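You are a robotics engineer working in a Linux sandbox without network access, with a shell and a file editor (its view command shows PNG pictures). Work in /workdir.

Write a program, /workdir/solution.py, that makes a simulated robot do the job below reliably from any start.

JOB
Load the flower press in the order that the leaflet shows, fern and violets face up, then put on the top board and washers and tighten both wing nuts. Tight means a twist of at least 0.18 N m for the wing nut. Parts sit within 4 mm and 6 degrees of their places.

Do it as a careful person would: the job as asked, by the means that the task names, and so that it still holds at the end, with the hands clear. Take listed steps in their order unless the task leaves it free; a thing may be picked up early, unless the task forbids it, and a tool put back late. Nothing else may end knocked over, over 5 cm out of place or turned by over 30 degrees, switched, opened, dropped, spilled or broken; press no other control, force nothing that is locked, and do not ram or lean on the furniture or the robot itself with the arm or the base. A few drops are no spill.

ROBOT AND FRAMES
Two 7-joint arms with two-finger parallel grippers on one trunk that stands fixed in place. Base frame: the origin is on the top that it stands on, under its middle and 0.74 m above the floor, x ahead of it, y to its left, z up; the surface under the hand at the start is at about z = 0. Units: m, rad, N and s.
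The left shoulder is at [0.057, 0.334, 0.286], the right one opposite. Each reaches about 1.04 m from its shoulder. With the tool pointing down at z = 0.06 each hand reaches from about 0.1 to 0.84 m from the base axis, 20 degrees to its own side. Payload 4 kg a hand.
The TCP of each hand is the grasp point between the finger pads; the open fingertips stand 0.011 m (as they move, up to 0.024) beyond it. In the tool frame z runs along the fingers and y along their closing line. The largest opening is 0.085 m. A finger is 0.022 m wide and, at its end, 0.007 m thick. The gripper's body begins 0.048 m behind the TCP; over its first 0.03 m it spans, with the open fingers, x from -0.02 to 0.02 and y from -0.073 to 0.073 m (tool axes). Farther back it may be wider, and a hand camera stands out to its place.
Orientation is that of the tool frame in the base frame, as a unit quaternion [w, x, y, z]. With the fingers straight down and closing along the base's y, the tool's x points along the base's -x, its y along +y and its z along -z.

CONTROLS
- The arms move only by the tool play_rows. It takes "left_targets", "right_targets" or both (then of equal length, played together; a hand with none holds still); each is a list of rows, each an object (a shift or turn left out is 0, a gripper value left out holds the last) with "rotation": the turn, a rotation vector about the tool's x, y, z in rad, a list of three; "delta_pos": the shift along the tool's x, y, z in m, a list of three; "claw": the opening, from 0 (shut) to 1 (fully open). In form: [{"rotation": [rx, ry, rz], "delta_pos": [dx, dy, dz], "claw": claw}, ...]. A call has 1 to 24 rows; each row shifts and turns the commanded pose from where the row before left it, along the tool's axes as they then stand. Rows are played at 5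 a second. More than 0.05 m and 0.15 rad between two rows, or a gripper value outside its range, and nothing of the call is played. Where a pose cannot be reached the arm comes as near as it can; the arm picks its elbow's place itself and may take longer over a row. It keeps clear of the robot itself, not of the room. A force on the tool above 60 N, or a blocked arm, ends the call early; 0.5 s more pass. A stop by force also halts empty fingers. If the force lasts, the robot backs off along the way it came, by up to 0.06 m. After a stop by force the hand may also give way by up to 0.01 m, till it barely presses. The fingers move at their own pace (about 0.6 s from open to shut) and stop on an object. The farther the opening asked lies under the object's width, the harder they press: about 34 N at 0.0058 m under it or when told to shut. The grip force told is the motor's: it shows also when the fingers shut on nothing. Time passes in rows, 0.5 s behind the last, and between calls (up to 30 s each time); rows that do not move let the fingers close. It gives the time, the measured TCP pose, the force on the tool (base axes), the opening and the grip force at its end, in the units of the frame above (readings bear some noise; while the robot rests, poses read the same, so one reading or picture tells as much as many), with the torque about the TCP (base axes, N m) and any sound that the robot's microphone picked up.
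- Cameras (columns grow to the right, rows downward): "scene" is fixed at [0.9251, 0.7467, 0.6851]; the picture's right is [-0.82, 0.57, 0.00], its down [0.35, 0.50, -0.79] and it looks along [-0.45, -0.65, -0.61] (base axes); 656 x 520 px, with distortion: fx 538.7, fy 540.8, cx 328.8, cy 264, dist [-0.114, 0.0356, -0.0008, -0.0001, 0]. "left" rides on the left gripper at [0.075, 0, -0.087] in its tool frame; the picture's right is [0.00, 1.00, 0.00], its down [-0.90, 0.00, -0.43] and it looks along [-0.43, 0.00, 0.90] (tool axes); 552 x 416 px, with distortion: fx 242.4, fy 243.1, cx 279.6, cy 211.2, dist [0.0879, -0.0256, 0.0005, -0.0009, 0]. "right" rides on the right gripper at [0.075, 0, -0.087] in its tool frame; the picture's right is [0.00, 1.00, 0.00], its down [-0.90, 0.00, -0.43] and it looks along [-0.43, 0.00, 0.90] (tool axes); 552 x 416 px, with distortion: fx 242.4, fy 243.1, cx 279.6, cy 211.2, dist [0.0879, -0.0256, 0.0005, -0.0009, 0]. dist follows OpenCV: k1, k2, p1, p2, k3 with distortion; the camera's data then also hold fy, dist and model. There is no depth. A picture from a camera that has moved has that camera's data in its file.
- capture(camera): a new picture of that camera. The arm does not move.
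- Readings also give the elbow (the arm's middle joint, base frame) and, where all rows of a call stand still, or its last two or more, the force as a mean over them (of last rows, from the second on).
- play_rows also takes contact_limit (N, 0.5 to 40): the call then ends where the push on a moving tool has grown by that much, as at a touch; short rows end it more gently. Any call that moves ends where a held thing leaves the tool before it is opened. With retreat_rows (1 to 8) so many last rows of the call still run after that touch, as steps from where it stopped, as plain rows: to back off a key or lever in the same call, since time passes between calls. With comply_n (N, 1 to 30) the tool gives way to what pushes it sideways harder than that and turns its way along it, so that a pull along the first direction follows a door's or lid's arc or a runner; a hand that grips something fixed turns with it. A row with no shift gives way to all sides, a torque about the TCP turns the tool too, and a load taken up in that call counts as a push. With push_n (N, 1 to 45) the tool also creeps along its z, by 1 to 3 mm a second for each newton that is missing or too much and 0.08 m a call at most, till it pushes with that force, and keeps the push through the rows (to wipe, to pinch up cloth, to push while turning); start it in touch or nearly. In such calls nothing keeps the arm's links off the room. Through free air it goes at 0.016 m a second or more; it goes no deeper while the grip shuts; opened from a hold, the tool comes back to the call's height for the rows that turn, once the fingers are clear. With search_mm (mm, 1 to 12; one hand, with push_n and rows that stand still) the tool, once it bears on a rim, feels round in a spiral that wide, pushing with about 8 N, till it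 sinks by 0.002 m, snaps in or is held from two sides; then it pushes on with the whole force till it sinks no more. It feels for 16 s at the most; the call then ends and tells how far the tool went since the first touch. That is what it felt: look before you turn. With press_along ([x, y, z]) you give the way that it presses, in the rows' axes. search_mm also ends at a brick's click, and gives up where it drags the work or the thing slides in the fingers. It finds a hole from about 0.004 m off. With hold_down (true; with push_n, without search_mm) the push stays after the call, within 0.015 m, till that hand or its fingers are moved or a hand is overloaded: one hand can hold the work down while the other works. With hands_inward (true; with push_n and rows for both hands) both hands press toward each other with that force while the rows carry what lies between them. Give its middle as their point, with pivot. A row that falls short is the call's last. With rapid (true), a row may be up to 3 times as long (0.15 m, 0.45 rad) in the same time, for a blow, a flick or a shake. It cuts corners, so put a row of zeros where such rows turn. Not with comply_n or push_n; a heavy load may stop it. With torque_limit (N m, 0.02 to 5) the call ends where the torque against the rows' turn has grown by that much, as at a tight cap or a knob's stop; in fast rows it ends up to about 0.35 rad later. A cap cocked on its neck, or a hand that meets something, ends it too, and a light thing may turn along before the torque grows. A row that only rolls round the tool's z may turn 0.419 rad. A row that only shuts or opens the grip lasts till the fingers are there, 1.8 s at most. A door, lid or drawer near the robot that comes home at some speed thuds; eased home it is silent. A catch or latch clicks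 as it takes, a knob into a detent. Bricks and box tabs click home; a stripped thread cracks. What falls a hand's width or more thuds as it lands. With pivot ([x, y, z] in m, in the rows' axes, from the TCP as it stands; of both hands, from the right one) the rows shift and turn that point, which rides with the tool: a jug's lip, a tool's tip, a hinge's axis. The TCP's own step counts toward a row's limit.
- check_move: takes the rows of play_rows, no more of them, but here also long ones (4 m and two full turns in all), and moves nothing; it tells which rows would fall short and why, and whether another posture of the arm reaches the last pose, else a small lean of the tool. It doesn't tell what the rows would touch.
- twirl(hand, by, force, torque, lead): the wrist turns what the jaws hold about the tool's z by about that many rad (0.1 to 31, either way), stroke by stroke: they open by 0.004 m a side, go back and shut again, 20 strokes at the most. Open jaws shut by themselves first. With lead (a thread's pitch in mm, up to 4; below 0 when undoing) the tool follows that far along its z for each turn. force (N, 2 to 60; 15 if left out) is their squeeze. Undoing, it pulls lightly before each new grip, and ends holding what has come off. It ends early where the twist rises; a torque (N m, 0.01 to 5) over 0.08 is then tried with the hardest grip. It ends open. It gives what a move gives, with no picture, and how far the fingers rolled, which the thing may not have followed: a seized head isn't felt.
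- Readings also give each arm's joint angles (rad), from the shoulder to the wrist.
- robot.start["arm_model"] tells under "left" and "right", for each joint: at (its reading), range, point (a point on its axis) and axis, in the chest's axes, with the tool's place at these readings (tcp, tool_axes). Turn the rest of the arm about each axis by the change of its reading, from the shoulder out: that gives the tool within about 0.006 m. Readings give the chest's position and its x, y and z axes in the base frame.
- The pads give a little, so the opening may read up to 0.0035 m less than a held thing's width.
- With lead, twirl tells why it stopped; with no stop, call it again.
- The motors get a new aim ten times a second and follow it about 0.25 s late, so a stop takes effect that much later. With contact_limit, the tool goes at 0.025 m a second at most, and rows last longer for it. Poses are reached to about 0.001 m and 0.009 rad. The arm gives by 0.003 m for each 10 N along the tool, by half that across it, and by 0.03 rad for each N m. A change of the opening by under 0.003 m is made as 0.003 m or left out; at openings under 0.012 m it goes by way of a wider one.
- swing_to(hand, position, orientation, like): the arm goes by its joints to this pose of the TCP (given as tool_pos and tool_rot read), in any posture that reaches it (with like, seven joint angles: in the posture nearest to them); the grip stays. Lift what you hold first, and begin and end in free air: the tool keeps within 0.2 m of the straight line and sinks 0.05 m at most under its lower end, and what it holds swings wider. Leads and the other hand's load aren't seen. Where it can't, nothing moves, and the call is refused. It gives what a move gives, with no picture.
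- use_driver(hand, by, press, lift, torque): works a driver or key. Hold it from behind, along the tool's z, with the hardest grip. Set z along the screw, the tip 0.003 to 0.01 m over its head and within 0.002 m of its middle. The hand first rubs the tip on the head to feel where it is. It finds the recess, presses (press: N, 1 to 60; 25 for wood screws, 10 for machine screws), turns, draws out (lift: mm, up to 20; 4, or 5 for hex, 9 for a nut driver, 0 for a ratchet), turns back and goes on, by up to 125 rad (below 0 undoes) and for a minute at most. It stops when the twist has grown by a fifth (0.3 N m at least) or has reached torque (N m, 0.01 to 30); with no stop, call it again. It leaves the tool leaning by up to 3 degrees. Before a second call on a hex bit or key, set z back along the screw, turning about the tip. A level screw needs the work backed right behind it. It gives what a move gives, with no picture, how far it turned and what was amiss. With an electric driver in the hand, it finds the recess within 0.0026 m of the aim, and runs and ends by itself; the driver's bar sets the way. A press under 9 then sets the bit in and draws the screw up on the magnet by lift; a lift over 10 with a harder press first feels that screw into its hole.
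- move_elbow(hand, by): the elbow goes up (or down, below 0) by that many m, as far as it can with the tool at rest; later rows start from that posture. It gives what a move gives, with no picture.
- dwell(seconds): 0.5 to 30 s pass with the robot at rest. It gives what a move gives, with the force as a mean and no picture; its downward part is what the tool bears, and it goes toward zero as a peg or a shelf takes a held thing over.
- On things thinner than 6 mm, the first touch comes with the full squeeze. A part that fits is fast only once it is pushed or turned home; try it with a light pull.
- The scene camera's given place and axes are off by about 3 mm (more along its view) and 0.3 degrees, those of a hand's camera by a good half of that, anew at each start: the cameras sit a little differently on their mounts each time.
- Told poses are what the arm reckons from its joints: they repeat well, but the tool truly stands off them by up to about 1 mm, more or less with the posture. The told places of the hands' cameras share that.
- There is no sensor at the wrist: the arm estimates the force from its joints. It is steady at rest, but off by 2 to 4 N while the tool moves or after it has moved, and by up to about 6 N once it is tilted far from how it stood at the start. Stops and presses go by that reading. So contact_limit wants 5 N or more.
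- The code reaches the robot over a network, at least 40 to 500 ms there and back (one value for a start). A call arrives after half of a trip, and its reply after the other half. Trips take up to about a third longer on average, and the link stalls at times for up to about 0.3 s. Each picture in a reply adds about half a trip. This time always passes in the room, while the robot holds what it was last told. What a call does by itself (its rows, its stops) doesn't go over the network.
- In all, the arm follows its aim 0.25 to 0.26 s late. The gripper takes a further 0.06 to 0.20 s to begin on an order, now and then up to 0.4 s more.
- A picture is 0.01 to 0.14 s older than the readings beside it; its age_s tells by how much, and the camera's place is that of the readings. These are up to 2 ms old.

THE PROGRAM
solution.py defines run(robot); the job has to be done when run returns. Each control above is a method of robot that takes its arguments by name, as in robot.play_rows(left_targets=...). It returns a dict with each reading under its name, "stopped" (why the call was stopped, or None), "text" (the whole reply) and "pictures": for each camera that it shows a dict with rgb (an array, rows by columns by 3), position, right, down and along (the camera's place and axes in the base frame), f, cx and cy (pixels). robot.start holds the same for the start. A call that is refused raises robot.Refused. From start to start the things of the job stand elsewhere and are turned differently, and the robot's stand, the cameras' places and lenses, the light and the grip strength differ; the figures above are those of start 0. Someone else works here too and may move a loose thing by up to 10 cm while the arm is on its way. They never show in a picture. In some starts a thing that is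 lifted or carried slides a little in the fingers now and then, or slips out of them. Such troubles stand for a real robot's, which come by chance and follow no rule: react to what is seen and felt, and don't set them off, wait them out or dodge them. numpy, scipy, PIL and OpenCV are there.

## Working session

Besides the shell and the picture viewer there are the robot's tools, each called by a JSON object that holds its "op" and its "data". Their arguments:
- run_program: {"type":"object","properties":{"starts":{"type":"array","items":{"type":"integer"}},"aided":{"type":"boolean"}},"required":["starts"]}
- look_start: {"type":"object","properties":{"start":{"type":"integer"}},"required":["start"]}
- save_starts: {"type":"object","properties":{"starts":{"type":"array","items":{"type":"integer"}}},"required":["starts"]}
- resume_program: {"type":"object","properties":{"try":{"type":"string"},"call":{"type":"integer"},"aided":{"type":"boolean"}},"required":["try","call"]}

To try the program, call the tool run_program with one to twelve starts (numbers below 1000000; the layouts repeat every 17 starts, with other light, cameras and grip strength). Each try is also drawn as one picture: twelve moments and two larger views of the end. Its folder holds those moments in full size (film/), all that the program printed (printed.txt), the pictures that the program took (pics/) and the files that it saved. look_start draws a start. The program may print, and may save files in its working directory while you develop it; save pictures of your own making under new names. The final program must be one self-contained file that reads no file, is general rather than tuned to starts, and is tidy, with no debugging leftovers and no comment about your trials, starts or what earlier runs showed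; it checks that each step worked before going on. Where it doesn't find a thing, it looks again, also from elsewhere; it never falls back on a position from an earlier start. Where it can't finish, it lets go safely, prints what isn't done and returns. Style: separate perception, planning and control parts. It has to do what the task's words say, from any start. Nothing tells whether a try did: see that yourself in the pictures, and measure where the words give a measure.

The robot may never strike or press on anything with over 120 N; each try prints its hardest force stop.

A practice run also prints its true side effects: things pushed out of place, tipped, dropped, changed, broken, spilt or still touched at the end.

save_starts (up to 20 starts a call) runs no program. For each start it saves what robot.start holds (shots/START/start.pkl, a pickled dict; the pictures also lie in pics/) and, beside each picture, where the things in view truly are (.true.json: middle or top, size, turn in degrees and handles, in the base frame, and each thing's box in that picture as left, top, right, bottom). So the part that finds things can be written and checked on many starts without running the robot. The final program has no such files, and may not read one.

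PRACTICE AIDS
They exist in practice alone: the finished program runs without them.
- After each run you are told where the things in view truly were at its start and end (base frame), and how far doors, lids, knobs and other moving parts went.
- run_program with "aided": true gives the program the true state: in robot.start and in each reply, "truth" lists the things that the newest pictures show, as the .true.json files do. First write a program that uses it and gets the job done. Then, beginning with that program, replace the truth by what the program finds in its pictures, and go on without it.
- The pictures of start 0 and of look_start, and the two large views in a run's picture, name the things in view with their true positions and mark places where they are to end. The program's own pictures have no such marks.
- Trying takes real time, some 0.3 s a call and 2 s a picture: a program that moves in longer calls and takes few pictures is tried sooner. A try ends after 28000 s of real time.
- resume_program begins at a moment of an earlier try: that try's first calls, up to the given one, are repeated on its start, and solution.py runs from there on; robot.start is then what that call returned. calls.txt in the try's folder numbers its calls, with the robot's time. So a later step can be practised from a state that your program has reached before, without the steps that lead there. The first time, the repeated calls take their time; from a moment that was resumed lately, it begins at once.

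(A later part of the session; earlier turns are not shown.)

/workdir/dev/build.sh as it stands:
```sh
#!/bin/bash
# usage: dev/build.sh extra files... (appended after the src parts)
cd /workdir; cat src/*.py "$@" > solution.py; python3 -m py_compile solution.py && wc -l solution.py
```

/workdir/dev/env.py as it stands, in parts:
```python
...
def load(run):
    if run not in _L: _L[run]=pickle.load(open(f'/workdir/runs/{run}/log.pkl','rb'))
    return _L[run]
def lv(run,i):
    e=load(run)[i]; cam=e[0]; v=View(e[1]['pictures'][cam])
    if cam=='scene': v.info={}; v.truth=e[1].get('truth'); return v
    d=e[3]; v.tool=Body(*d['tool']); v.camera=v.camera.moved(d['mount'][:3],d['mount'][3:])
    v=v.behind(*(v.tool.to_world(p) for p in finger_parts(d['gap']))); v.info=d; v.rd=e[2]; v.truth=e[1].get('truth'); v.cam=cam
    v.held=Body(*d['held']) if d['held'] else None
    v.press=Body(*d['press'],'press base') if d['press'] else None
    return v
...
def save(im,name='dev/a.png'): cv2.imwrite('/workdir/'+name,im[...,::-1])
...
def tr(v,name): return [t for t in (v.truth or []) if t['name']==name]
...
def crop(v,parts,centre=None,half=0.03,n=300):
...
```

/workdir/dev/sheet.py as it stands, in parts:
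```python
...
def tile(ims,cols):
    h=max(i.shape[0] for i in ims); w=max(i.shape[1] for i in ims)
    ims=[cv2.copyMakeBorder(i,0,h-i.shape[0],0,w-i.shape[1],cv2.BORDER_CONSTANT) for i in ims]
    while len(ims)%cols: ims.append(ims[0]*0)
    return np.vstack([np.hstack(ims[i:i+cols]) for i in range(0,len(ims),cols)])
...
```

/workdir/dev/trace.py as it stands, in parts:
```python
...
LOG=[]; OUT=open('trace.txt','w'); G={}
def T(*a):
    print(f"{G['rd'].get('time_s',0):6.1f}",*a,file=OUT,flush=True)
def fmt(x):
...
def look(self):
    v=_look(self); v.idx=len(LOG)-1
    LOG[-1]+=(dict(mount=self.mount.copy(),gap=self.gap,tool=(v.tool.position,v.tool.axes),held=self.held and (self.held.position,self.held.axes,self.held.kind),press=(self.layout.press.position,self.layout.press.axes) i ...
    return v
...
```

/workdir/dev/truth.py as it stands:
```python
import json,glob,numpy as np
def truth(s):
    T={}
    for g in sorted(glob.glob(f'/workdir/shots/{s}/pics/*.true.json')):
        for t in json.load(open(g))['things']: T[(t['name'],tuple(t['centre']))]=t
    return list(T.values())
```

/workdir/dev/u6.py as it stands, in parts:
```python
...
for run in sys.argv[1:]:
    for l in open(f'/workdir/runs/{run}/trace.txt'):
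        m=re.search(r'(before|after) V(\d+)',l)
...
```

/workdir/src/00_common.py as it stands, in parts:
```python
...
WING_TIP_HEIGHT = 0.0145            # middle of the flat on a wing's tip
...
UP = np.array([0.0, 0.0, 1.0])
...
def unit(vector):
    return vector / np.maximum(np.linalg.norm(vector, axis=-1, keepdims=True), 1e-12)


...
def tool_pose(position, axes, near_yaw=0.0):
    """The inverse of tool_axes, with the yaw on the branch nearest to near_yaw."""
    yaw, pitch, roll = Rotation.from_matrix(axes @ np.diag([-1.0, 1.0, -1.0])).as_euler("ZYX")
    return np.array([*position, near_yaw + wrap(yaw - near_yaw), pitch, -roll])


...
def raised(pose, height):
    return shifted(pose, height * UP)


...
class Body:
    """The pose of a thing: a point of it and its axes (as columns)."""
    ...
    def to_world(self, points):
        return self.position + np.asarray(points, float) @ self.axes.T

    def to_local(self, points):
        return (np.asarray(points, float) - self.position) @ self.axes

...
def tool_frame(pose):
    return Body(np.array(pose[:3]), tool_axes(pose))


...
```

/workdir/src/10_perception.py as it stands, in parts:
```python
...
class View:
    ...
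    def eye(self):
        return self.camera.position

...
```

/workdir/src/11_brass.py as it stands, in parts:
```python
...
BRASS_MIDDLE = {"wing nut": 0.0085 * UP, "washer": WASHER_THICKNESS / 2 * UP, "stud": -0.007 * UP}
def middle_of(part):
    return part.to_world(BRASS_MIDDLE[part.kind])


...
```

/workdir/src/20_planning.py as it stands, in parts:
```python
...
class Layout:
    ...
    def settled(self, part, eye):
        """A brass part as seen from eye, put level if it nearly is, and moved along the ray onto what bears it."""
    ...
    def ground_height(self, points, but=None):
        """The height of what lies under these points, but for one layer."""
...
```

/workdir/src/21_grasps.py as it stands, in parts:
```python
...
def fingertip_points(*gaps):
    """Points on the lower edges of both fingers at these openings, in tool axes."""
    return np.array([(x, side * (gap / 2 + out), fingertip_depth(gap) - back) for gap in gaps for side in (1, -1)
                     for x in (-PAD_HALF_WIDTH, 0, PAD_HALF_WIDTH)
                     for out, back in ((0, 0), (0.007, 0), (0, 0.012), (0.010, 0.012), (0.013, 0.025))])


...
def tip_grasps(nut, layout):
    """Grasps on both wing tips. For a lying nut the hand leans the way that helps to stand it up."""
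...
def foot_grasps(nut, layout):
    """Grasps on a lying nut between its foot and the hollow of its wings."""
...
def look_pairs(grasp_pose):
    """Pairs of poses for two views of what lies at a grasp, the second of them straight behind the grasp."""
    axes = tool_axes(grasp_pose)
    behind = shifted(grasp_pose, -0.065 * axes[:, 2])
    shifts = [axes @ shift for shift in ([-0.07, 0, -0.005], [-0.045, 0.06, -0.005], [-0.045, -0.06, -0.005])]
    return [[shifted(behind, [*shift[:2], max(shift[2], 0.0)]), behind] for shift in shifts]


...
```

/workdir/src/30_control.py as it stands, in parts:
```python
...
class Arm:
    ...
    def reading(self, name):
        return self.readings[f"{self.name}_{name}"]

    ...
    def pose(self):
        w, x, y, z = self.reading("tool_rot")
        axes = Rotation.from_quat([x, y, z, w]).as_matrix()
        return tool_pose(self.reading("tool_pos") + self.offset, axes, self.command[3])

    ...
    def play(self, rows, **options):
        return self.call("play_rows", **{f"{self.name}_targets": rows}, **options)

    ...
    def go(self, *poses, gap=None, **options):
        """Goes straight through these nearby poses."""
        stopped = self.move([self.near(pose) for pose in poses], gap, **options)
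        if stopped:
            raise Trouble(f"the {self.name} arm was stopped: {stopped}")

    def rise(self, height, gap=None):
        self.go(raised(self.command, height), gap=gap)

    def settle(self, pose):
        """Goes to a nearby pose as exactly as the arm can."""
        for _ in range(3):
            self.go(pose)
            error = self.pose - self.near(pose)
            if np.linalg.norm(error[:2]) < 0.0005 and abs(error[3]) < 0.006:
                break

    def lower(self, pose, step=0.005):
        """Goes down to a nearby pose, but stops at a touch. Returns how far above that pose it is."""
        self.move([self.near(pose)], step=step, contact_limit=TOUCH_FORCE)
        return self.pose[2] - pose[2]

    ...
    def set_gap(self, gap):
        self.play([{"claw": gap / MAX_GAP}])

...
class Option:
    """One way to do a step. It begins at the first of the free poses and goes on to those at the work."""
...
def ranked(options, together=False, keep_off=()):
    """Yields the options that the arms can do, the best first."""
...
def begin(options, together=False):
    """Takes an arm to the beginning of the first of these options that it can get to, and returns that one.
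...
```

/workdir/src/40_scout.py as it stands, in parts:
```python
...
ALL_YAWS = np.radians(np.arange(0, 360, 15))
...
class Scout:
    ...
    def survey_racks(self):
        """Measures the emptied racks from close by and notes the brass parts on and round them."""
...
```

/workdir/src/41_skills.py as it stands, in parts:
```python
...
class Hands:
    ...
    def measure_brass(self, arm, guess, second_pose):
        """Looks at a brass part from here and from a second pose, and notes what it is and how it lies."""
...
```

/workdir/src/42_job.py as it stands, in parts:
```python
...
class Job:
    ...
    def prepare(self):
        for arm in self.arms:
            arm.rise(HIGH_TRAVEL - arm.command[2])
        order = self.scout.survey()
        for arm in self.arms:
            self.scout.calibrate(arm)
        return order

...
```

{"op": "run_program", "data": {"starts": [3,0,9,4], "aided": true}}

```text
start 3: the program ran to its end; ended at 84 s after 51 calls; force stops 0; side effects: none; picture: runs/020_start3/film.png
truly, at the start (base frame, m): press base middle [0.45, -0.02, 0.032], turned 90.0 degrees; vent card middle [0.598, -0.289, 0.016], turned 80.0 degrees; fern blotter middle [0.431, 0.245, 0.015], turned 96.0 degrees; cover blotter middle [0.437, -0.26, 0.015], turned 80.0 degrees; vent card middle [0.356, -0.246, 0.016], turned 80.0 degrees; violet blotter middle [0.518, -0.274, 0.015], turned 80.0 degrees; cover blotter middle [0.595, 0.263, 0.015], turned 96.0 degrees; vent card middle [0.513, 0.254, 0.016], turned 96.0 degrees; top board middle [0.35, 0.237, 0.02], turned 96.0 degrees; washer middle [0.414, -0.392, 0.015], turned 80.0 degrees; washer middle [0.418, 0.379, 0.015], turned 96.0 degrees; wing nut middle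 [0.515, -0.401, 0.013], turned 78.0 degrees; wing nut middle [0.497, 0.387, 0.016], turned -174.0 degrees; right sheet rack middle [0.469, 0.276, 0.009], turned 96.0 degrees; left sheet rack middle [0.473, -0.293, 0.009], turned 80.0 degrees; flower press leaflet middle [0.17, -0.014, 0.133], turned 92.0 degrees
truly, at the end (base frame, m): press base middle [0.45, -0.02, 0.032], turned 90.0 degrees; vent card middle [0.598, -0.295, 0.016], turned 78.0 degrees; fern blotter middle [0.431, 0.245, 0.015], turned 96.0 degrees; cover blotter middle [0.437, -0.262, 0.015], turned 78.0 degrees; vent card middle [0.357, -0.245, 0.016], turned 78.0 degrees; violet blotter middle [0.517, -0.278, 0.015], turned 78.0 degrees; cover blotter middle [0.595, 0.263, 0.015], turned 96.0 degrees; vent card middle [0.513, 0.254, 0.016], turned 96.0 degrees; top board middle [0.35, 0.237, 0.02], turned 96.0 degrees; washer middle [0.411, -0.393, 0.015], turned 78.0 degrees; washer middle [0.418, 0.379, 0.015], turned 96.0 degrees; wing nut middle [0.506, -0.396, 0.013], turned 109.0 degrees; wing nut middle [0.497, 0.387, 0.016], turned -174.0 degrees; left sheet rack middle [0.471, -0.295, 0.009], turned 78.0 degrees
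T the fingers did not shut on it squarely
robot time 83.4 cpu 7 pics 11

start 0: the program ran to its end; ended at 81 s after 59 calls; force stops 0; side effects: none; picture: runs/020_start0/film.png
truly, at the start (base frame, m): press base middle [0.45, 0.08, 0.032], turned 90.0 degrees; vent card middle [0.584, -0.146, 0.016], turned 92.0 degrees; fern blotter middle [0.439, 0.335, 0.015], turned 97.0 degrees; cover blotter middle [0.42, -0.152, 0.015], turned 92.0 degrees; vent card middle [0.338, -0.156, 0.016], turned 92.0 degrees; violet blotter middle [0.502, -0.149, 0.015], turned 92.0 degrees; cover blotter middle [0.601, 0.356, 0.015], turned 97.0 degrees; vent card middle [0.52, 0.345, 0.016], turned 97.0 degrees; top board middle [0.357, 0.324, 0.02], turned 97.0 degrees; washer middle [0.426, -0.286, 0.015], turned 92.0 degrees; washer middle [0.422, 0.468, 0.015], turned 97.0 degrees; wing nut middle [0.496, -0.302, 0.013], turned 64.0 degrees; wing nut middle [0.502, 0.478, 0.016], turned -173.0 degrees; left sheet rack middle [0.462, -0.177, 0.009], turned 92.0 degrees; right sheet rack middle [0.476, 0.366, 0.009], turned 97.0 degrees; flower press leaflet middle [0.175, -0.016, 0.133], turned 92.0 degrees
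truly, at the end (base frame, m): press base middle [0.45, 0.08, 0.032], turned 90.0 degrees; vent card middle [0.579, -0.175, 0.016], turned 89.0 degrees; fern blotter middle [0.439, 0.335, 0.015], turned 97.0 degrees; cover blotter middle [0.415, -0.172, 0.015], turned 89.0 degrees; vent card middle [0.333, -0.17, 0.016], turned 89.0 degrees; violet blotter middle [0.497, -0.174, 0.015], turned 89.0 degrees; cover blotter middle [0.601, 0.356, 0.015], turned 97.0 degrees; vent card middle [0.52, 0.345, 0.016], turned 97.0 degrees; top board middle [0.357, 0.324, 0.02], turned 97.0 degrees; washer middle [0.413, -0.306, 0.015], turned 89.0 degrees; washer middle [0.422, 0.468, 0.015], turned 97.0 degrees; wing nut middle [0.488, -0.291, 0.013], turned 71.0 degrees; wing nut middle [0.502, 0.478, 0.016], turned -173.0 degrees; left sheet rack middle [0.456, -0.199, 0.009], turned 89.0 degrees; flower press leaflet middle [0.175, -0.016, 0.133], turned 92.0 degrees
T the fingers did not shut on it squarely
robot time 80.6 cpu 8 pics 13

start 9: the program ran to its end; ended at 143 s after 87 calls; force stops 0; side effects: none; picture: runs/020_start9/film.png
truly, at the start (base frame, m): press base middle [0.45, 0.08, 0.032], turned 90.0 degrees; vent card middle [0.596, -0.163, 0.016], turned 88.0 degrees; fern blotter middle [0.439, 0.325, 0.015], turned 93.0 degrees; cover blotter middle [0.432, -0.158, 0.015], turned 88.0 degrees; vent card middle [0.35, -0.156, 0.016], turned 88.0 degrees; violet blotter middle [0.514, -0.161, 0.015], turned 88.0 degrees; cover blotter middle [0.602, 0.335, 0.015], turned 93.0 degrees; vent card middle [0.52, 0.33, 0.016], turned 93.0 degrees; top board middle [0.357, 0.32, 0.02], turned 93.0 degrees; washer middle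 [0.429, -0.292, 0.015], turned 88.0 degrees; washer middle [0.432, 0.459, 0.015], turned 93.0 degrees; wing nut middle [0.469, -0.33, 0.007], turned -115.0 degrees; wing nut middle [0.39, 0.48, 0.008], turned -9.0 degrees; left sheet rack middle [0.472, -0.186, 0.009], turned 88.0 degrees; right sheet rack middle [0.478, 0.354, 0.009], turned 93.0 degrees; flower press leaflet middle [0.183, 0.013, 0.133], turned 95.0 degrees
truly, at the end (base frame, m): press base middle [0.45, 0.08, 0.032], turned 90.0 degrees; vent card middle [0.596, -0.163, 0.016], turned 88.0 degrees; fern blotter middle [0.438, 0.326, 0.015], turned 94.0 degrees; cover blotter middle [0.432, -0.158, 0.015], turned 88.0 degrees; vent card middle [0.35, -0.156, 0.016], turned 88.0 degrees; violet blotter middle [0.514, -0.161, 0.015], turned 88.0 degrees; cover blotter middle [0.602, 0.336, 0.015], turned 94.0 degrees; vent card middle [0.52, 0.331, 0.016], turned 94.0 degrees; top board middle [0.356, 0.321, 0.02], turned 94.0 degrees; washer middle [0.429, -0.292, 0.015], turned 88.0 degrees; washer middle [0.431, 0.46, 0.015], turned 94.0 degrees; wing nut middle [0.469, -0.33, 0.007], turned -115.0 degrees; wing nut middle [0.394, 0.487, 0.007], turned 7.0 degrees; right sheet rack middle [0.477, 0.355, 0.009], turned 94.0 degrees
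T the wing nut cannot be taken as it lies
T the fingers did not shut on it squarely
robot time 142.9 cpu 13 pics 19

start 4: the program ran to its end; ended at 83 s after 55 calls; force stops 0; side effects: none; picture: runs/020_start4/film.png
truly, at the start (base frame, m): press base middle [0.45, -0.02, 0.032], turned 90.0 degrees; vent card middle [0.608, -0.248, 0.016], turned 94.0 degrees; fern blotter middle [0.418, 0.235, 0.015], turned 83.0 degrees; cover blotter middle [0.444, -0.26, 0.015], turned 94.0 degrees; vent card middle [0.362, -0.266, 0.016], turned 94.0 degrees; violet blotter middle [0.526, -0.254, 0.015], turned 94.0 degrees; cover blotter middle [0.581, 0.216, 0.015], turned 83.0 degrees; vent card middle [0.499, 0.226, 0.016], turned 83.0 degrees; top board middle [0.336, 0.245, 0.02], turned 83.0 degrees; washer middle [0.455, -0.394, 0.015], turned 94.0 degrees; washer middle [0.434, 0.368, 0.015], turned 83.0 degrees; wing nut middle [0.525, -0.402, 0.013], turned -34.0 degrees; wing nut middle [0.514, 0.359, 0.016], turned 173.0 degrees; right sheet rack middle [0.462, 0.256, 0.009], turned 83.0 degrees; left sheet rack middle [0.487, -0.283, 0.009], turned 94.0 degrees; flower press leaflet middle [0.169, -0.026, 0.133], turned 89.0 degrees
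truly, at the end (base frame, m): press base middle [0.45, -0.02, 0.032], turned 90.0 degrees; vent card middle [0.611, -0.24, 0.016], turned 96.0 degrees; fern blotter middle [0.418, 0.235, 0.015], turned 83.0 degrees; cover blotter middle [0.448, -0.257, 0.015], turned 96.0 degrees; vent card middle [0.366, -0.266, 0.016], turned 96.0 degrees; violet blotter middle [0.53, -0.248, 0.015], turned 96.0 degrees; cover blotter middle [0.581, 0.216, 0.015], turned 83.0 degrees; vent card middle [0.499, 0.226, 0.016], turned 83.0 degrees; top board middle [0.336, 0.245, 0.02], turned 83.0 degrees; washer middle [0.463, -0.389, 0.015], turned 96.0 degrees; washer middle [0.434, 0.368, 0.015], turned 83.0 degrees; wing nut middle [0.514, -0.4, 0.011], turned -94.0 degrees; wing nut middle [0.514, 0.359, 0.016], turned 173.0 degrees; left sheet rack middle [0.491, -0.278, 0.009], turned 96.0 degrees; seedling tray middle [0.38, 0.81, 0.194], turned -90.0 degrees
T the fingers did not shut on it squarely
robot time 83.0 cpu 8 pics 13
```

```bash
cd /workdir && for s in 3 0 4 9; do echo == $s; grep -v "survey\|calibrate\|note_brass" runs/020_start$s/trace.txt | cut -c1-250 | tail -n +8 | tail -22; done
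```

```text
== 3
  64.5 measure_brass right <wing nut [ 507.1 -398.9   13.7] y79.1 t94.3 r-5 s0.91> [ 557.4 -408.6   87.9][169.1 -30.   -0. ] -> <wing nut [ 508.8 -399.2   13. ] y76.7 t85.6 r0 s0.89> 
  68.4 settle right [ 529.7 -404.1   53.6][166.7 -30.   -0. ] -> None err [-0.2 -0.   0. ][-0.1 -0.1 -0.1]
  70.1 lower right [ 529.7 -404.1   34.6][166.7 -30.   -0. ] -> -0.0006 err [ 0.2  0.5 -0.6][-0.1 -0.1 -0.1] F[-2.0, -1.2, 3.0]
  72.2 lower right [ 529.7 -404.1   26.3][166.7 -30.   -0. ] -> 0.0026 err [1.  0.1 2.6][-0.1 -0.1 -0.1] F[-3.1, -0.6, 8.3]
  75.9 settle right [ 529.7 -404.1   33.3][166.7 -30.   -0. ] -> None err [ 0.6  0.5 -0.3][-0.1 -0.  -0. ]
  81.7 !! close_on right Grasp([ 529.7 -404.1   31.6][166.7 -30.   -0. ] feel=True c0) Trouble the fingers did not shut on it squarely
  81.7 !! lift  Trouble the fingers did not shut on it squarely
== 0
  61.1 measure_brass right <wing nut [ 488.6 -297.6   13.7] y63.3 t94.0 r6 s0.92> [ 542.3 -336.    77.9][161.3 -39.3  12.6] -> <wing nut [ 491.2 -299.7   13. ] y66.7 t84.8 r-3 s0.84> 
  63.8 begin  -> Opt(right [ 504.7 -305.5  129.5][156.7 -40.   -0. ] c0) 
  65.1 measure_brass right <wing nut [ 491.2 -299.7   13. ] y66.7 t84.8 r-3 s0.84> [ 551.  -325.5   80.7][156.7 -40.   -0. ] -> <wing nut [ 491.4 -298.5   13. ] y63.3 t83.9 r-0 s0.83> 
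  68.2 settle right [ 512.3 -309.    52.9][153.3 -40.   -0. ] -> None err [ 0.1  0.3 -0. ][-0.1 -0.2  0. ]
  69.5 lower right [ 512.3 -309.    33.9][153.3 -40.   -0. ] -> -0.0003 err [ 0.3  0.2 -0.3][-0.1  0.2 -0.1] F[-0.9, -1.9, 0.5]
  71.5 lower right [ 512.3 -309.    25.7][153.3 -40.   -0. ] -> 0.0029 err [ 0.3 -0.6  2.9][0.2 0.2 0.3] F[-3.3, -1.9, 6.1]
  73.9 settle right [ 512.3 -309.    32.8][153.3 -40.   -0. ] -> None err [-0.3 -0.2  0.2][-0.  -0.1 -0. ]
  79.8 !! close_on right Grasp([ 512.3 -309.    30.9][153.3 -40.   -0. ] feel=True c0) Trouble the fingers did not shut on it squarely
  79.8 !! lift  Trouble the fingers did not shut on it squarely
== 4
  62.2 measure_brass right <wing nut [ 531.2 -390.4    9.1] y-30.8 t95.7 r-10 s0.81> [ 507.8 -449.6   77.9][ 51.1 -39.3 -12.6] -> <wing nut [ 530.2 -395.9   13. ] y-36.5 t86.5 r0 s0.86> 
  65.7 begin  -> Opt(right [ 532.7 -392.5  127.3][ 53.5 -30.    0. ] c0) 
  67.0 measure_brass right <wing nut [ 530.2 -395.9   13. ] y-36.5 t86.5 r0 s0.86> [ 498.1 -439.2   87.9][ 53.5 -30.    0. ] -> <wing nut [ 530.1 -395.4   13. ] y-35.8 t88.4 r0 s0.88> 
  70.9 settle right [ 517.5 -412.8   53.6][ 54.2 -30.   -0. ] -> None err [ 0.4  0.  -0.2][-0.  -0.  -0.2]
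  72.3 lower right [ 517.5 -412.8   34.6][ 54.2 -30.   -0. ] -> 0.0002 err [-0.1 -0.2  0.2][-0.  -0.  -0.2] F[-0.6, -1.2, -0.4]
  74.6 lower right [ 517.5 -412.8   26.3][ 54.2 -30.   -0. ] -> 0.0030 err [-0.1 -0.3  3. ][-0.2 -0.  -0.2] F[-1.0, -1.4, 0.3]
  76.2 settle right [ 517.5 -412.8   33.6][ 54.2 -30.   -0. ] -> None err [-0.4 -0.3  0.3][-0.  -0.  -0.2]
  82.3 !! close_on right Grasp([ 517.5 -412.8   31.6][ 54.2 -30.   -0. ] feel=True c0) Trouble the fingers did not shut on it squarely
  82.3 !! lift  Trouble the fingers did not shut on it squarely
== 9
  66.3 measure_brass right <wing nut [ 478.5 -336.4    7. ] y-115.3 t88.9 r-19 s0.90> [ 460.7 -358.1   88.6][ 64.7 -18.6  -1.1] -> <wing nut [ 478.3 -335.5    7. ] y65.4 t89.3 r6 s0.83> 
  81.1 begin  -> Opt(left [ 459.1 -347.4  126. ][-32.6 -39.3 -12.6] c25) 
  82.7 measure_brass left <wing nut [ 478.3 -335.5    7. ] y65.4 t89.3 r6 s0.83> [ 416.6 -319.    77.9][-32.6 -39.3 -12.6] -> <wing nut [ 477.2 -332.8    7. ] y-113.7 t87.7 r-17 s0.88> 
  93.7 begin  -> Opt(right [ 488.8 -294.7  115. ][ 66.3 -17.5  -2.4] c110) 
  95.2 measure_brass right <wing nut [ 477.2 -332.8    7. ] y-113.7 t87.7 r-17 s0.88> [ 462.4 -354.3   89.2][ 66.3 -17.5  -2.4] -> <wing nut [ 478.2 -335.5    6.9] y-114.1 t89.4 r-7 s0.84> 
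 107.4 begin  -> Opt(left [ 459.1 -347.6  126. ][-32.2 -39.3 -12.6] c23) 
 116.5 begin  -> Opt(left [340.5 430.5  96.5][225.   0.   0.] c0) 
 117.9 measure_brass left <wing nut [390. 480.   3.] y0.0 t0.0 r0 s0.00> [390.  480.   91.5][225.   0.   0.] -> <wing nut [391.6 490.1   5.9] y171.1 t83.4 r4 s0.92> 
 123.9 begin  -> Opt(left [396.3 519.5 121.3][ 81.1 -20.    0. ] c55) 
 125.3 measure_brass left <wing nut [391.6 490.1   5.9] y171.1 t83.4 r4 s0.92> [386.4 456.2  92.7][ 81.1 -20.    0. ] -> <wing nut [391.6 486.7  11.4] y-10.9 t81.5 r5 s0.87> 
 130.4 settle left [388.  469.4  53.6][ 79.1 -20.   -0. ] -> None err [-0.3  0.1  0.4][-0.1  0.   0. ]
 131.8 lower left [388.  469.4  34.6][ 79.1 -20.   -0. ] -> 0.0001 err [-0.1  0.2  0.1][-0.2 -0.   0.1] F[-0.8, -1.2, -0.1]
 133.9 lower left [388.  469.4  26.1][ 79.1 -20.   -0. ] -> 0.0043 err [-0.   0.3  4.3][ 0.1 -0.1  0.1] F[-1.0, -1.6, 1.3]
 135.7 settle left [388.  469.4  34.9][ 79.1 -20.   -0. ] -> None err [-0.   0.1 -0.4][ 0.1 -0.1  0.1]
 142.1 !! close_on left Grasp([388.  469.4  31.6][ 79.1 -20.   -0. ] feel=True c2) Trouble the fingers did not shut on it squarely
 142.1 !! lift  Trouble the fingers did not shut on it squarely
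```

```bash
cd /workdir && cat > dev/w4.py <<'E'
exec(open('dev/env.py').read())
ims=[]
for run,idx in (('020_start3',(7,8,9,10)),('020_start0',(7,8,9,10)),('020_start9',(7,8,9,10))):
    n=len(load(run)); print(run,n)
    for i in idx:
        v=lv(run,i); t=min(tr(v,'wing nut'),key=lambda t:np.linalg.norm(v.tool.position-t['centre']))
        print(i,t['centre'],t['yaw'],t['tilt'],t['foot_top_z'],np.round(np.degrees(tool_pose(v.tool.position,v.tool.axes)[3:])))
        ims.append(crop(v,[],np.array(t['centre']),0.026,400))
save(tile(ims,4))
E
python3 dev/w4.py
```

```text
020_start3 11
7 [0.515, -0.401, 0.013] 78.0 90 [0.006, 0.02] [-165.    0.    0.]
8 [0.515, -0.401, 0.013] 78.0 90 [0.006, 0.02] [-165.    0.    0.]
9 [0.515, -0.401, 0.013] 78.0 90 [0.006, 0.02] [169. -30.  -0.]
10 [0.515, -0.401, 0.013] 78.0 90 [0.006, 0.02] [169. -30.  -0.]
020_start0 13
7 [0.496, -0.302, 0.013] 64.0 90 [0.006, 0.02] [-165.    0.   -0.]
8 [0.496, -0.302, 0.013] 64.0 90 [0.006, 0.02] [-165.    0.   -0.]
9 [0.496, -0.302, 0.013] 64.0 90 [0.006, 0.02] [161. -39.  12.]
10 [0.496, -0.302, 0.013] 64.0 90 [0.006, 0.02] [161. -39.  12.]
020_start9 19
7 [0.469, -0.33, 0.007] -115.0 90 [-0.005, 0.018] [180.  -0.   0.]
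8 [0.469, -0.33, 0.007] -115.0 90 [-0.005, 0.018] [-180.    0.   -0.]
9 [0.469, -0.33, 0.007] -115.0 90 [-0.005, 0.018] [ 64. -19.  -1.]
10 [0.469, -0.33, 0.007] -115.0 90 [-0.005, 0.018] [ 65. -19.  -1.]
```

View /workdir/dev/a.png

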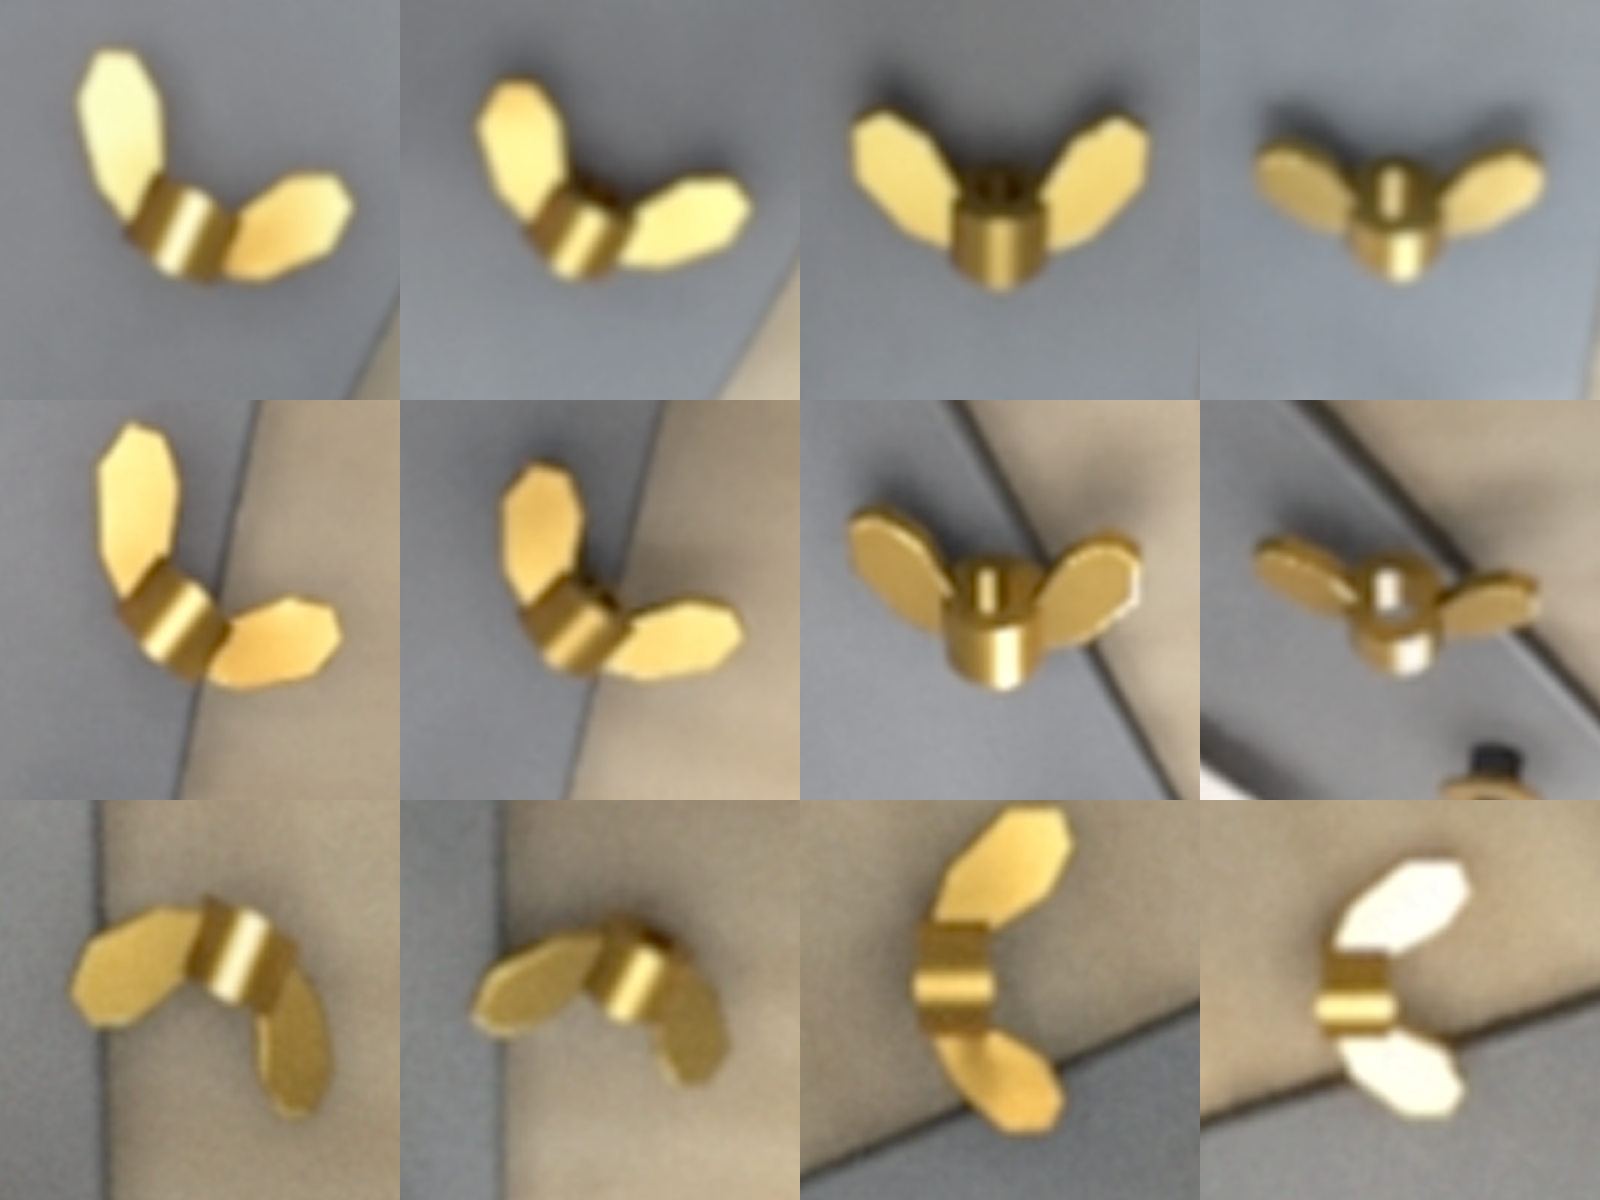

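```bash
cd /workdir && cat > dev/exp5.py <<'E'

def main_steps(robot):
    job=Job(robot); job.prepare(); job.scout.survey_racks(); hands=job.hands; L=job.layout
    lying=[np.array(t['centre']) for t in robot.start['truth'] if t['name']=='wing nut' and t['tilt']>30]
    at=min(lying,key=lambda p:p[1])
    plans={0:[(0,1.5),(-30,1.0)],1:[(-30,1.0),(0,1.5)]}[int(at[1]<-0.35 and at[0]<0.52 or at[0]<0.3)]
    for want,clear in plans+[('foot',2.0)]:
        job.scout.brass[:]=[Body(at*[1,1,0]+[0,0,0.003],np.eye(3),'wing nut')]; spot=job.scout.brass[0]
        looks=[np.array([*(middle_of(spot)+0.015*UP),yaw,0,0]) for yaw in ALL_YAWS]
        option=begin(ranked([Option(arm,pair,cost=2*rank,gap=0.065) for look in looks for arm in job.arms for rank,pair in enumerate(look_pairs(look))]))
        arm=option.arm; nut=hands.measure_brass(arm,spot,option.free[1])
        if abs(nut.tilt-np.pi/2)<0.25:
            m=middle_of(nut); z=unit(nut.axes[:,2]*[1,1,0]); x=np.cross(UP,z); ax=np.column_stack([x,np.cross(z,x),z])
            nut=L.settled(Body(m-ax@BRASS_MIDDLE['wing nut'],ax,'wing nut',1),m+UP)
        gs=foot_grasps(nut,L) if want=='foot' else [g for g in tip_grasps(nut,L) if abs(np.degrees(g.pose[4])-want)<4]
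        for g in gs:
            pts=tool_frame(g.pose).to_world(fingertip_points(g.width)); g.pose=raised(g.pose,clear/1000-(pts[:,2]-L.ground_height(pts)).min())
        g=begin(ranked([Option(arm,[raised(g.pose,0.06)],[g.pose],g.cost,g.opening,g) for g in gs])).detail
        T('###',want,fmt(nut),fmt(g),'tips on pad',tool_frame(g.pose).to_local(nut.to_world([[18e-3,0,WING_TIP_HEIGHT],[-18e-3,0,WING_TIP_HEIGHT]]))*1000)
        arm.go(raised(g.pose,0.02),gap=g.opening); arm.settle(raised(g.pose,0.02)); arm.lower(raised(g.pose,0.003)); arm.settle(g.pose)
        ok=True
        for gap in (g.opening,g.width+0.005,g.width+0.002,g.width-0.0012,g.width-0.0045,g.width-0.008,0):
            arm.set_gap(gap); arm.play([{},{}]); v=arm.look()
            T('  step',round(gap*1000,1),fmt(v),fmt(arm.pose),arm.gap,arm.reading('finger_force'),arm.reading('wrist_force'),[(t['centre'],t['yaw'],t['tilt'],t['foot_top_z']) for t in LOG[-1][1]['truth'] if t['name']=='wing nut' and np.linalg.norm(arm.pose[:3]-t['centre'])<0.1])
            if arm.gap<g.width-0.004: ok=False; break
        if ok:
            arm.rise(0.02); v=arm.look(); T('  lifted',fmt(v),arm.gap); arm.lower(g.pose,0.002)
        print(want,ok,arm.gap,end='; ')
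        arm.set_gap(g.opening); arm.play([{}]); arm.rise(0.07); v=arm.look()
        t=[t for t in LOG[-1][1]['truth'] if t['name']=='wing nut']; t=min(t,key=lambda t:np.linalg.norm(t['centre']-at)); at=np.array(t['centre']); T('  after',fmt(v),t)
G['main']=main_steps
E
dev/build.sh dev/trace.py dev/exp5.py
```

```text
2205 solution.py
```

{"op": "run_program", "data": {"starts": [3,4], "aided": true}}

```text
start 3: the program ran to its end; ended at 147 s after 124 calls; force stops 0; side effects: flower nut0 is still touched; picture: runs/021_start3/film.png
truly, at the start (base frame, m): press base middle [0.45, -0.02, 0.032], turned 90.0 degrees; vent card middle [0.598, -0.289, 0.016], turned 80.0 degrees; fern blotter middle [0.431, 0.245, 0.015], turned 96.0 degrees; cover blotter middle [0.437, -0.26, 0.015], turned 80.0 degrees; vent card middle [0.356, -0.246, 0.016], turned 80.0 degrees; violet blotter middle [0.518, -0.274, 0.015], turned 80.0 degrees; cover blotter middle [0.595, 0.263, 0.015], turned 96.0 degrees; vent card middle [0.513, 0.254, 0.016], turned 96.0 degrees; top board middle [0.35, 0.237, 0.02], turned 96.0 degrees; washer middle [0.414, -0.392, 0.015], turned 80.0 degrees; washer middle [0.418, 0.379, 0.015], turned 96.0 degrees; wing nut middle [0.515, -0.401, 0.013], turned 78.0 degrees; wing nut middle [0.497, 0.387, 0.016], turned -174.0 degrees; right sheet rack middle [0.469, 0.276, 0.009], turned 96.0 degrees; left sheet rack middle [0.473, -0.293, 0.009], turned 80.0 degrees; flower press leaflet middle [0.17, -0.014, 0.133], turned 92.0 degrees
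truly, at the end (base frame, m): press base middle [0.45, -0.02, 0.032], turned 90.0 degrees; vent card middle [0.599, -0.288, 0.016], turned 79.0 degrees; fern blotter middle [0.431, 0.245, 0.015], turned 96.0 degrees; cover blotter middle [0.437, -0.26, 0.015], turned 80.0 degrees; vent card middle [0.356, -0.246, 0.016], turned 80.0 degrees; violet blotter middle [0.518, -0.275, 0.015], turned 80.0 degrees; cover blotter middle [0.595, 0.263, 0.015], turned 96.0 degrees; vent card middle [0.513, 0.254, 0.016], turned 96.0 degrees; top board middle [0.35, 0.237, 0.02], turned 96.0 degrees; washer middle [0.414, -0.392, 0.015], turned 80.0 degrees; washer middle [0.418, 0.379, 0.015], turned 96.0 degrees; wing nut middle [0.546, -0.396, 0.013], turned 84.0 degrees; wing nut middle [0.497, 0.387, 0.016], turned -174.0 degrees; left sheet rack middle [0.473, -0.293, 0.009], turned 80.0 degrees
-30 False 0.0312; 0 False 0.0312; ", line 2103, in g
    T(name,A,'->',fmt(r),extra(*a) if extra else ''); return r
                         ~~~~~^^^^
TypeError: TRACE.<locals>.<lambda>() takes 2 positional arguments but 3 were given

robot time 146.4 cpu 8 pics 33

start 4: the program ran to its end; ended at 80 s after 62 calls; force stops 0; side effects: flower nut0 is still touched; picture: runs/021_start4/film.png
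truly, at the start (base frame, m): press base middle [0.45, -0.02, 0.032], turned 90.0 degrees; vent card middle [0.608, -0.248, 0.016], turned 94.0 degrees; fern blotter middle [0.418, 0.235, 0.015], turned 83.0 degrees; cover blotter middle [0.444, -0.26, 0.015], turned 94.0 degrees; vent card middle [0.362, -0.266, 0.016], turned 94.0 degrees; violet blotter middle [0.526, -0.254, 0.015], turned 94.0 degrees; cover blotter middle [0.581, 0.216, 0.015], turned 83.0 degrees; vent card middle [0.499, 0.226, 0.016], turned 83.0 degrees; top board middle [0.336, 0.245, 0.02], turned 83.0 degrees; washer middle [0.455, -0.394, 0.015], turned 94.0 degrees; washer middle [0.434, 0.368, 0.015], turned 83.0 degrees; wing nut middle [0.525, -0.402, 0.013], turned -34.0 degrees; wing nut middle [0.514, 0.359, 0.016], turned 173.0 degrees; right sheet rack middle [0.462, 0.256, 0.009], turned 83.0 degrees; left sheet rack middle [0.487, -0.283, 0.009], turned 94.0 degrees; flower press leaflet middle [0.169, -0.026, 0.133], turned 89.0 degrees
truly, at the end (base frame, m): press base middle [0.45, -0.02, 0.032], turned 90.0 degrees; vent card middle [0.608, -0.249, 0.016], turned 94.0 degrees; fern blotter middle [0.418, 0.235, 0.015], turned 83.0 degrees; cover blotter middle [0.445, -0.261, 0.015], turned 94.0 degrees; vent card middle [0.363, -0.267, 0.016], turned 94.0 degrees; violet blotter middle [0.526, -0.255, 0.015], turned 94.0 degrees; cover blotter middle [0.581, 0.216, 0.015], turned 83.0 degrees; vent card middle [0.499, 0.226, 0.016], turned 83.0 degrees; top board middle [0.336, 0.245, 0.02], turned 83.0 degrees; washer middle [0.456, -0.395, 0.015], turned 94.0 degrees; washer middle [0.434, 0.368, 0.015], turned 83.0 degrees; wing nut middle [0.521, -0.41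, 0.012], turned -25.0 degrees; wing nut middle [0.514, 0.359, 0.016], turned 173.0 degrees; left sheet rack middle [0.487, -0.284, 0.009], turned 94.0 degrees
", line 2103, in g
    T(name,A,'->',fmt(r),extra(*a) if extra else ''); return r
                         ~~~~~^^^^
TypeError: TRACE.<locals>.<lambda>() takes 2 positional arguments but 3 were given

robot time 80.1 cpu 5 pics 17
```

```bash
cd /workdir && for s in 3 4; do echo == $s; grep "###\|step\|after\|lifted\|SOUND" runs/021_start$s/trace.txt | cut -c1-260; done; cat > dev/w4.py <<'E'
exec(open('dev/env.py').read())
import re
ims=[]
for run in ('021_start3','021_start4'):
    for l in open(f'runs/{run}/trace.txt'):
        m=re.search(r'step ([\d.]+) V(\d+)',l)
        if m and float(m[1])<46:
            v=lv(run,int(m[2])); im=crop(v,[],v.tool.to_world([0,0,0.016]),0.034,300); cv2.putText(im,m[1]+' V'+m[2],(5,20),0,0.6,(255,0,0),2); ims.append(im)
save(tile(ims,5))
E
python3 dev/w4.py
```

```text
== 3
  61.4 ### -30 <wing nut [ 506.5 -398.9   13. ] y77.2 t90.0 r-0 s1.00> Grasp([ 526.2 -403.3   32.3][167.2 -30.   -0. ] feel=True c1) tips on pad [[  4.8 -18.   19.6]
  68.0   step 47.0 V9 [ 526.4 -403.3   32.7][-193.   -30.1   -0. ] 0.0472 0.0 [-1.1, -0.4, 2.3] [([0.545, -0.397, 0.013], 84.0, 90, [0.001, 0.024])]
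  70.7   step 41.0 V10 [ 526.4 -403.2   32.3][-193.   -29.7   -0.1] 0.0413 0.1 [-0.4, 0.2, 1.4] [([0.545, -0.397, 0.013], 84.0, 90, [0.001, 0.024])]
  73.6   step 38.0 V11 [ 526.5 -403.3   32.2][-193.   -29.7   -0.1] 0.0381 0.0 [-0.5, 0.2, 1.5] [([0.545, -0.397, 0.013], 84.0, 90, [0.001, 0.024])]
  76.4   step 34.8 V12 [ 526.5 -403.3   32.2][-193.   -29.7   -0.1] 0.0352 0.1 [-0.5, 0.2, 1.4] [([0.545, -0.397, 0.013], 84.0, 90, [0.001, 0.024])]
  79.3   step 31.5 V13 [ 526.5 -403.4   32. ][-193.   -29.7   -0.1] 0.0312 0.1 [-0.5, 0.2, 1.5] [([0.545, -0.397, 0.013], 84.0, 90, [0.001, 0.024])]
  82.7   after V14 {'name': 'wing nut', 'centre': [0.545, -0.397, 0.013], 'size': [0.036, 0.014, 0.019], 'yaw': 84.0, 'tilt': 90, 'foot_top_z': [0.001, 0.024]}
  89.3 ### 0 <wing nut [ 537.2 -396.1   13. ] y83.6 t90.0 r-0 s1.00> Grasp([ 545.6 -397.1   30.4][173.6   0.   -0. ] feel=True c94) tips on pad [[  6.  -18.   17.4]
  97.4   step 47.0 V17 [ 545.8 -397.7   30.2][-186.4    0.    -0. ] 0.0472 0.1 [0.2, 0.5, 1.3] [([0.545, -0.397, 0.013], 84.0, 90, [0.001, 0.024])]
 100.2   step 41.0 V18 [ 545.7 -397.7   30.2][-186.4    0.    -0. ] 0.0413 0.0 [0.2, 0.5, 1.3] [([0.545, -0.397, 0.013], 84.0, 90, [0.001, 0.024])]
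 103.1   step 38.0 V19 [ 545.7 -397.7   30.1][-186.4    0.    -0. ] 0.0381 0.1 [0.2, 0.5, 1.3] [([0.545, -0.397, 0.013], 84.0, 90, [0.001, 0.024])]
 105.5   step 34.8 V20 [ 545.8 -397.2   30.5][-186.4    0.    -0. ] 0.0352 0.2 [-0.5, 0.0, 1.7] [([0.545, -0.397, 0.013], 84.0, 90, [0.001, 0.024])]
 108.4   step 31.5 V21 [ 546.4 -397.5   32. ][-186.5    0.3    0. ] 0.0312 0.8 [-1.2, 0.1, 4.5] [([0.546, -0.396, 0.013], 84.0, 90, [0.001, 0.025])]
 112.0   after V22 {'name': 'wing nut', 'centre': [0.546, -0.396, 0.013], 'size': [0.036, 0.014, 0.019], 'yaw': 84.0, 'tilt': 90, 'foot_top_z': [0.001, 0.024]}
 119.5 ### foot <wing nut [ 537.3 -395.1   13. ] y83.9 t90.0 r-0 s1.00> Grasp([ 545.8 -396.    32.2][83.9  0.  -0. ] feel=False c110) tips on pad [[-18.   -6.   19.2]
 125.9   step 30.0 V25 [ 545.6 -395.9   31.6][-276.3   -0.1    0.2] 0.0304 0.1 [0.5, -0.7, 3.0] [([0.546, -0.396, 0.013], 84.0, 90, [0.001, 0.024])]
 128.5   step 22.0 V26 [ 545.6 -396.1   32.8][-276.3   -0.1    0.2] 0.0224 0.1 [0.3, -0.1, 2.1] [([0.546, -0.396, 0.013], 84.0, 90, [0.001, 0.024])]
 131.3   step 19.0 V27 [ 545.7 -396.1   32.9][-276.3   -0.1    0.2] 0.0192 0.0 [0.3, -0.2, 2.2] [([0.546, -0.396, 0.013], 84.0, 90, [0.001, 0.024])]
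 134.2   step 15.8 V28 [ 545.7 -396.1   32.8][-276.3   -0.1    0.2] 0.0173 17.1 [0.3, -0.2, 2.2] [([0.546, -0.396, 0.013], 84.0, 90, [0.001, 0.024])]
 136.7   step 12.5 V29 [ 545.6 -396.1   32.9][-276.3   -0.1    0.2] 0.0168 24.7 [0.2, -0.1, 2.3] [([0.546, -0.396, 0.013], 84.0, 90, [0.001, 0.024])]
 139.6   step 9.0 V30 [ 545.6 -396.1   32.9][-276.3   -0.1    0.2] 0.0168 42.5 [0.2, -0.1, 2.2] [([0.546, -0.396, 0.013], 84.0, 90, [0.001, 0.024])]
 141.9   step 0 V31 [ 545.7 -396.1   32.9][-276.3   -0.1    0.2] 0.0168 43.1 [0.3, -0.1, 2.2] [([0.546, -0.396, 0.013], 84.0, 90, [0.001, 0.024])]
 143.2   lifted V32 0.0168
  File "solution.py", line 2201, in main_steps
    arm.rise(0.02); v=arm.look(); T('  lifted',fmt(v),arm.gap); arm.lower(g.pose,0.002)
== 4
  57.4 ### 0 <wing nut [ 531.4 -390.5    8.2] y-31.4 t90.0 r0 s1.00> Grasp([ 523.8 -402.9   30.4][58.6 -0.  -0. ] feel=True c107) tips on pad [[  0.  -18.   22.2]
  63.0   step 47.0 V9 [ 524.  -402.7   30.8][-301.3   -0.    -0.3] 0.0473 0.0 [0.6, -0.3, -2.1] [([0.525, -0.402, 0.013], -34.0, 90, [0.006, 0.02])]
  65.1   step 41.0 V10 [ 524.1 -402.8   30.7][-301.3   -0.    -0.3] 0.0411 0.2 [0.7, -0.3, -2.1] [([0.525, -0.402, 0.013], -34.0, 90, [0.006, 0.02])]
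  67.5   step 38.0 V11 [ 524.2 -402.8   30.6][-301.3   -0.    -0.3] 0.0381 0.1 [0.6, -0.2, -2.1] [([0.525, -0.402, 0.013], -34.0, 90, [0.006, 0.02])]
  69.9   step 34.8 V12 [ 524.2 -402.8   30.6][-301.3   -0.    -0.3] 0.036 1.5 [0.7, -0.2, -1.9] [([0.525, -0.402, 0.013], -35.0, 90, [0.006, 0.02])]
  72.5   step 31.5 V13 [ 524.2 -402.8   30.7][-301.3   -0.    -0.3] 0.036 20.3 [0.5, -0.2, -1.7] [([0.525, -0.402, 0.013], -35.0, 90, [0.006, 0.02])]
  74.4   step 28.0 V14 [ 524.2 -402.8   30.7][-301.3   -0.    -0.3] 0.036 19.8 [0.6, -0.2, -1.6] [([0.525, -0.402, 0.013], -35.0, 90, [0.006, 0.02])]
  76.3   step 0 V15 [ 524.2 -402.8   30.7][-301.3   -0.    -0.3] 0.036 19.9 [0.6, -0.3, -1.8] [([0.525, -0.402, 0.013], -35.0, 90, [0.006, 0.02])]
  77.3   lifted V16 0.036
  File "solution.py", line 2201, in main_steps
    arm.rise(0.02); v=arm.look(); T('  lifted',fmt(v),arm.gap); arm.lower(g.pose,0.002)
```

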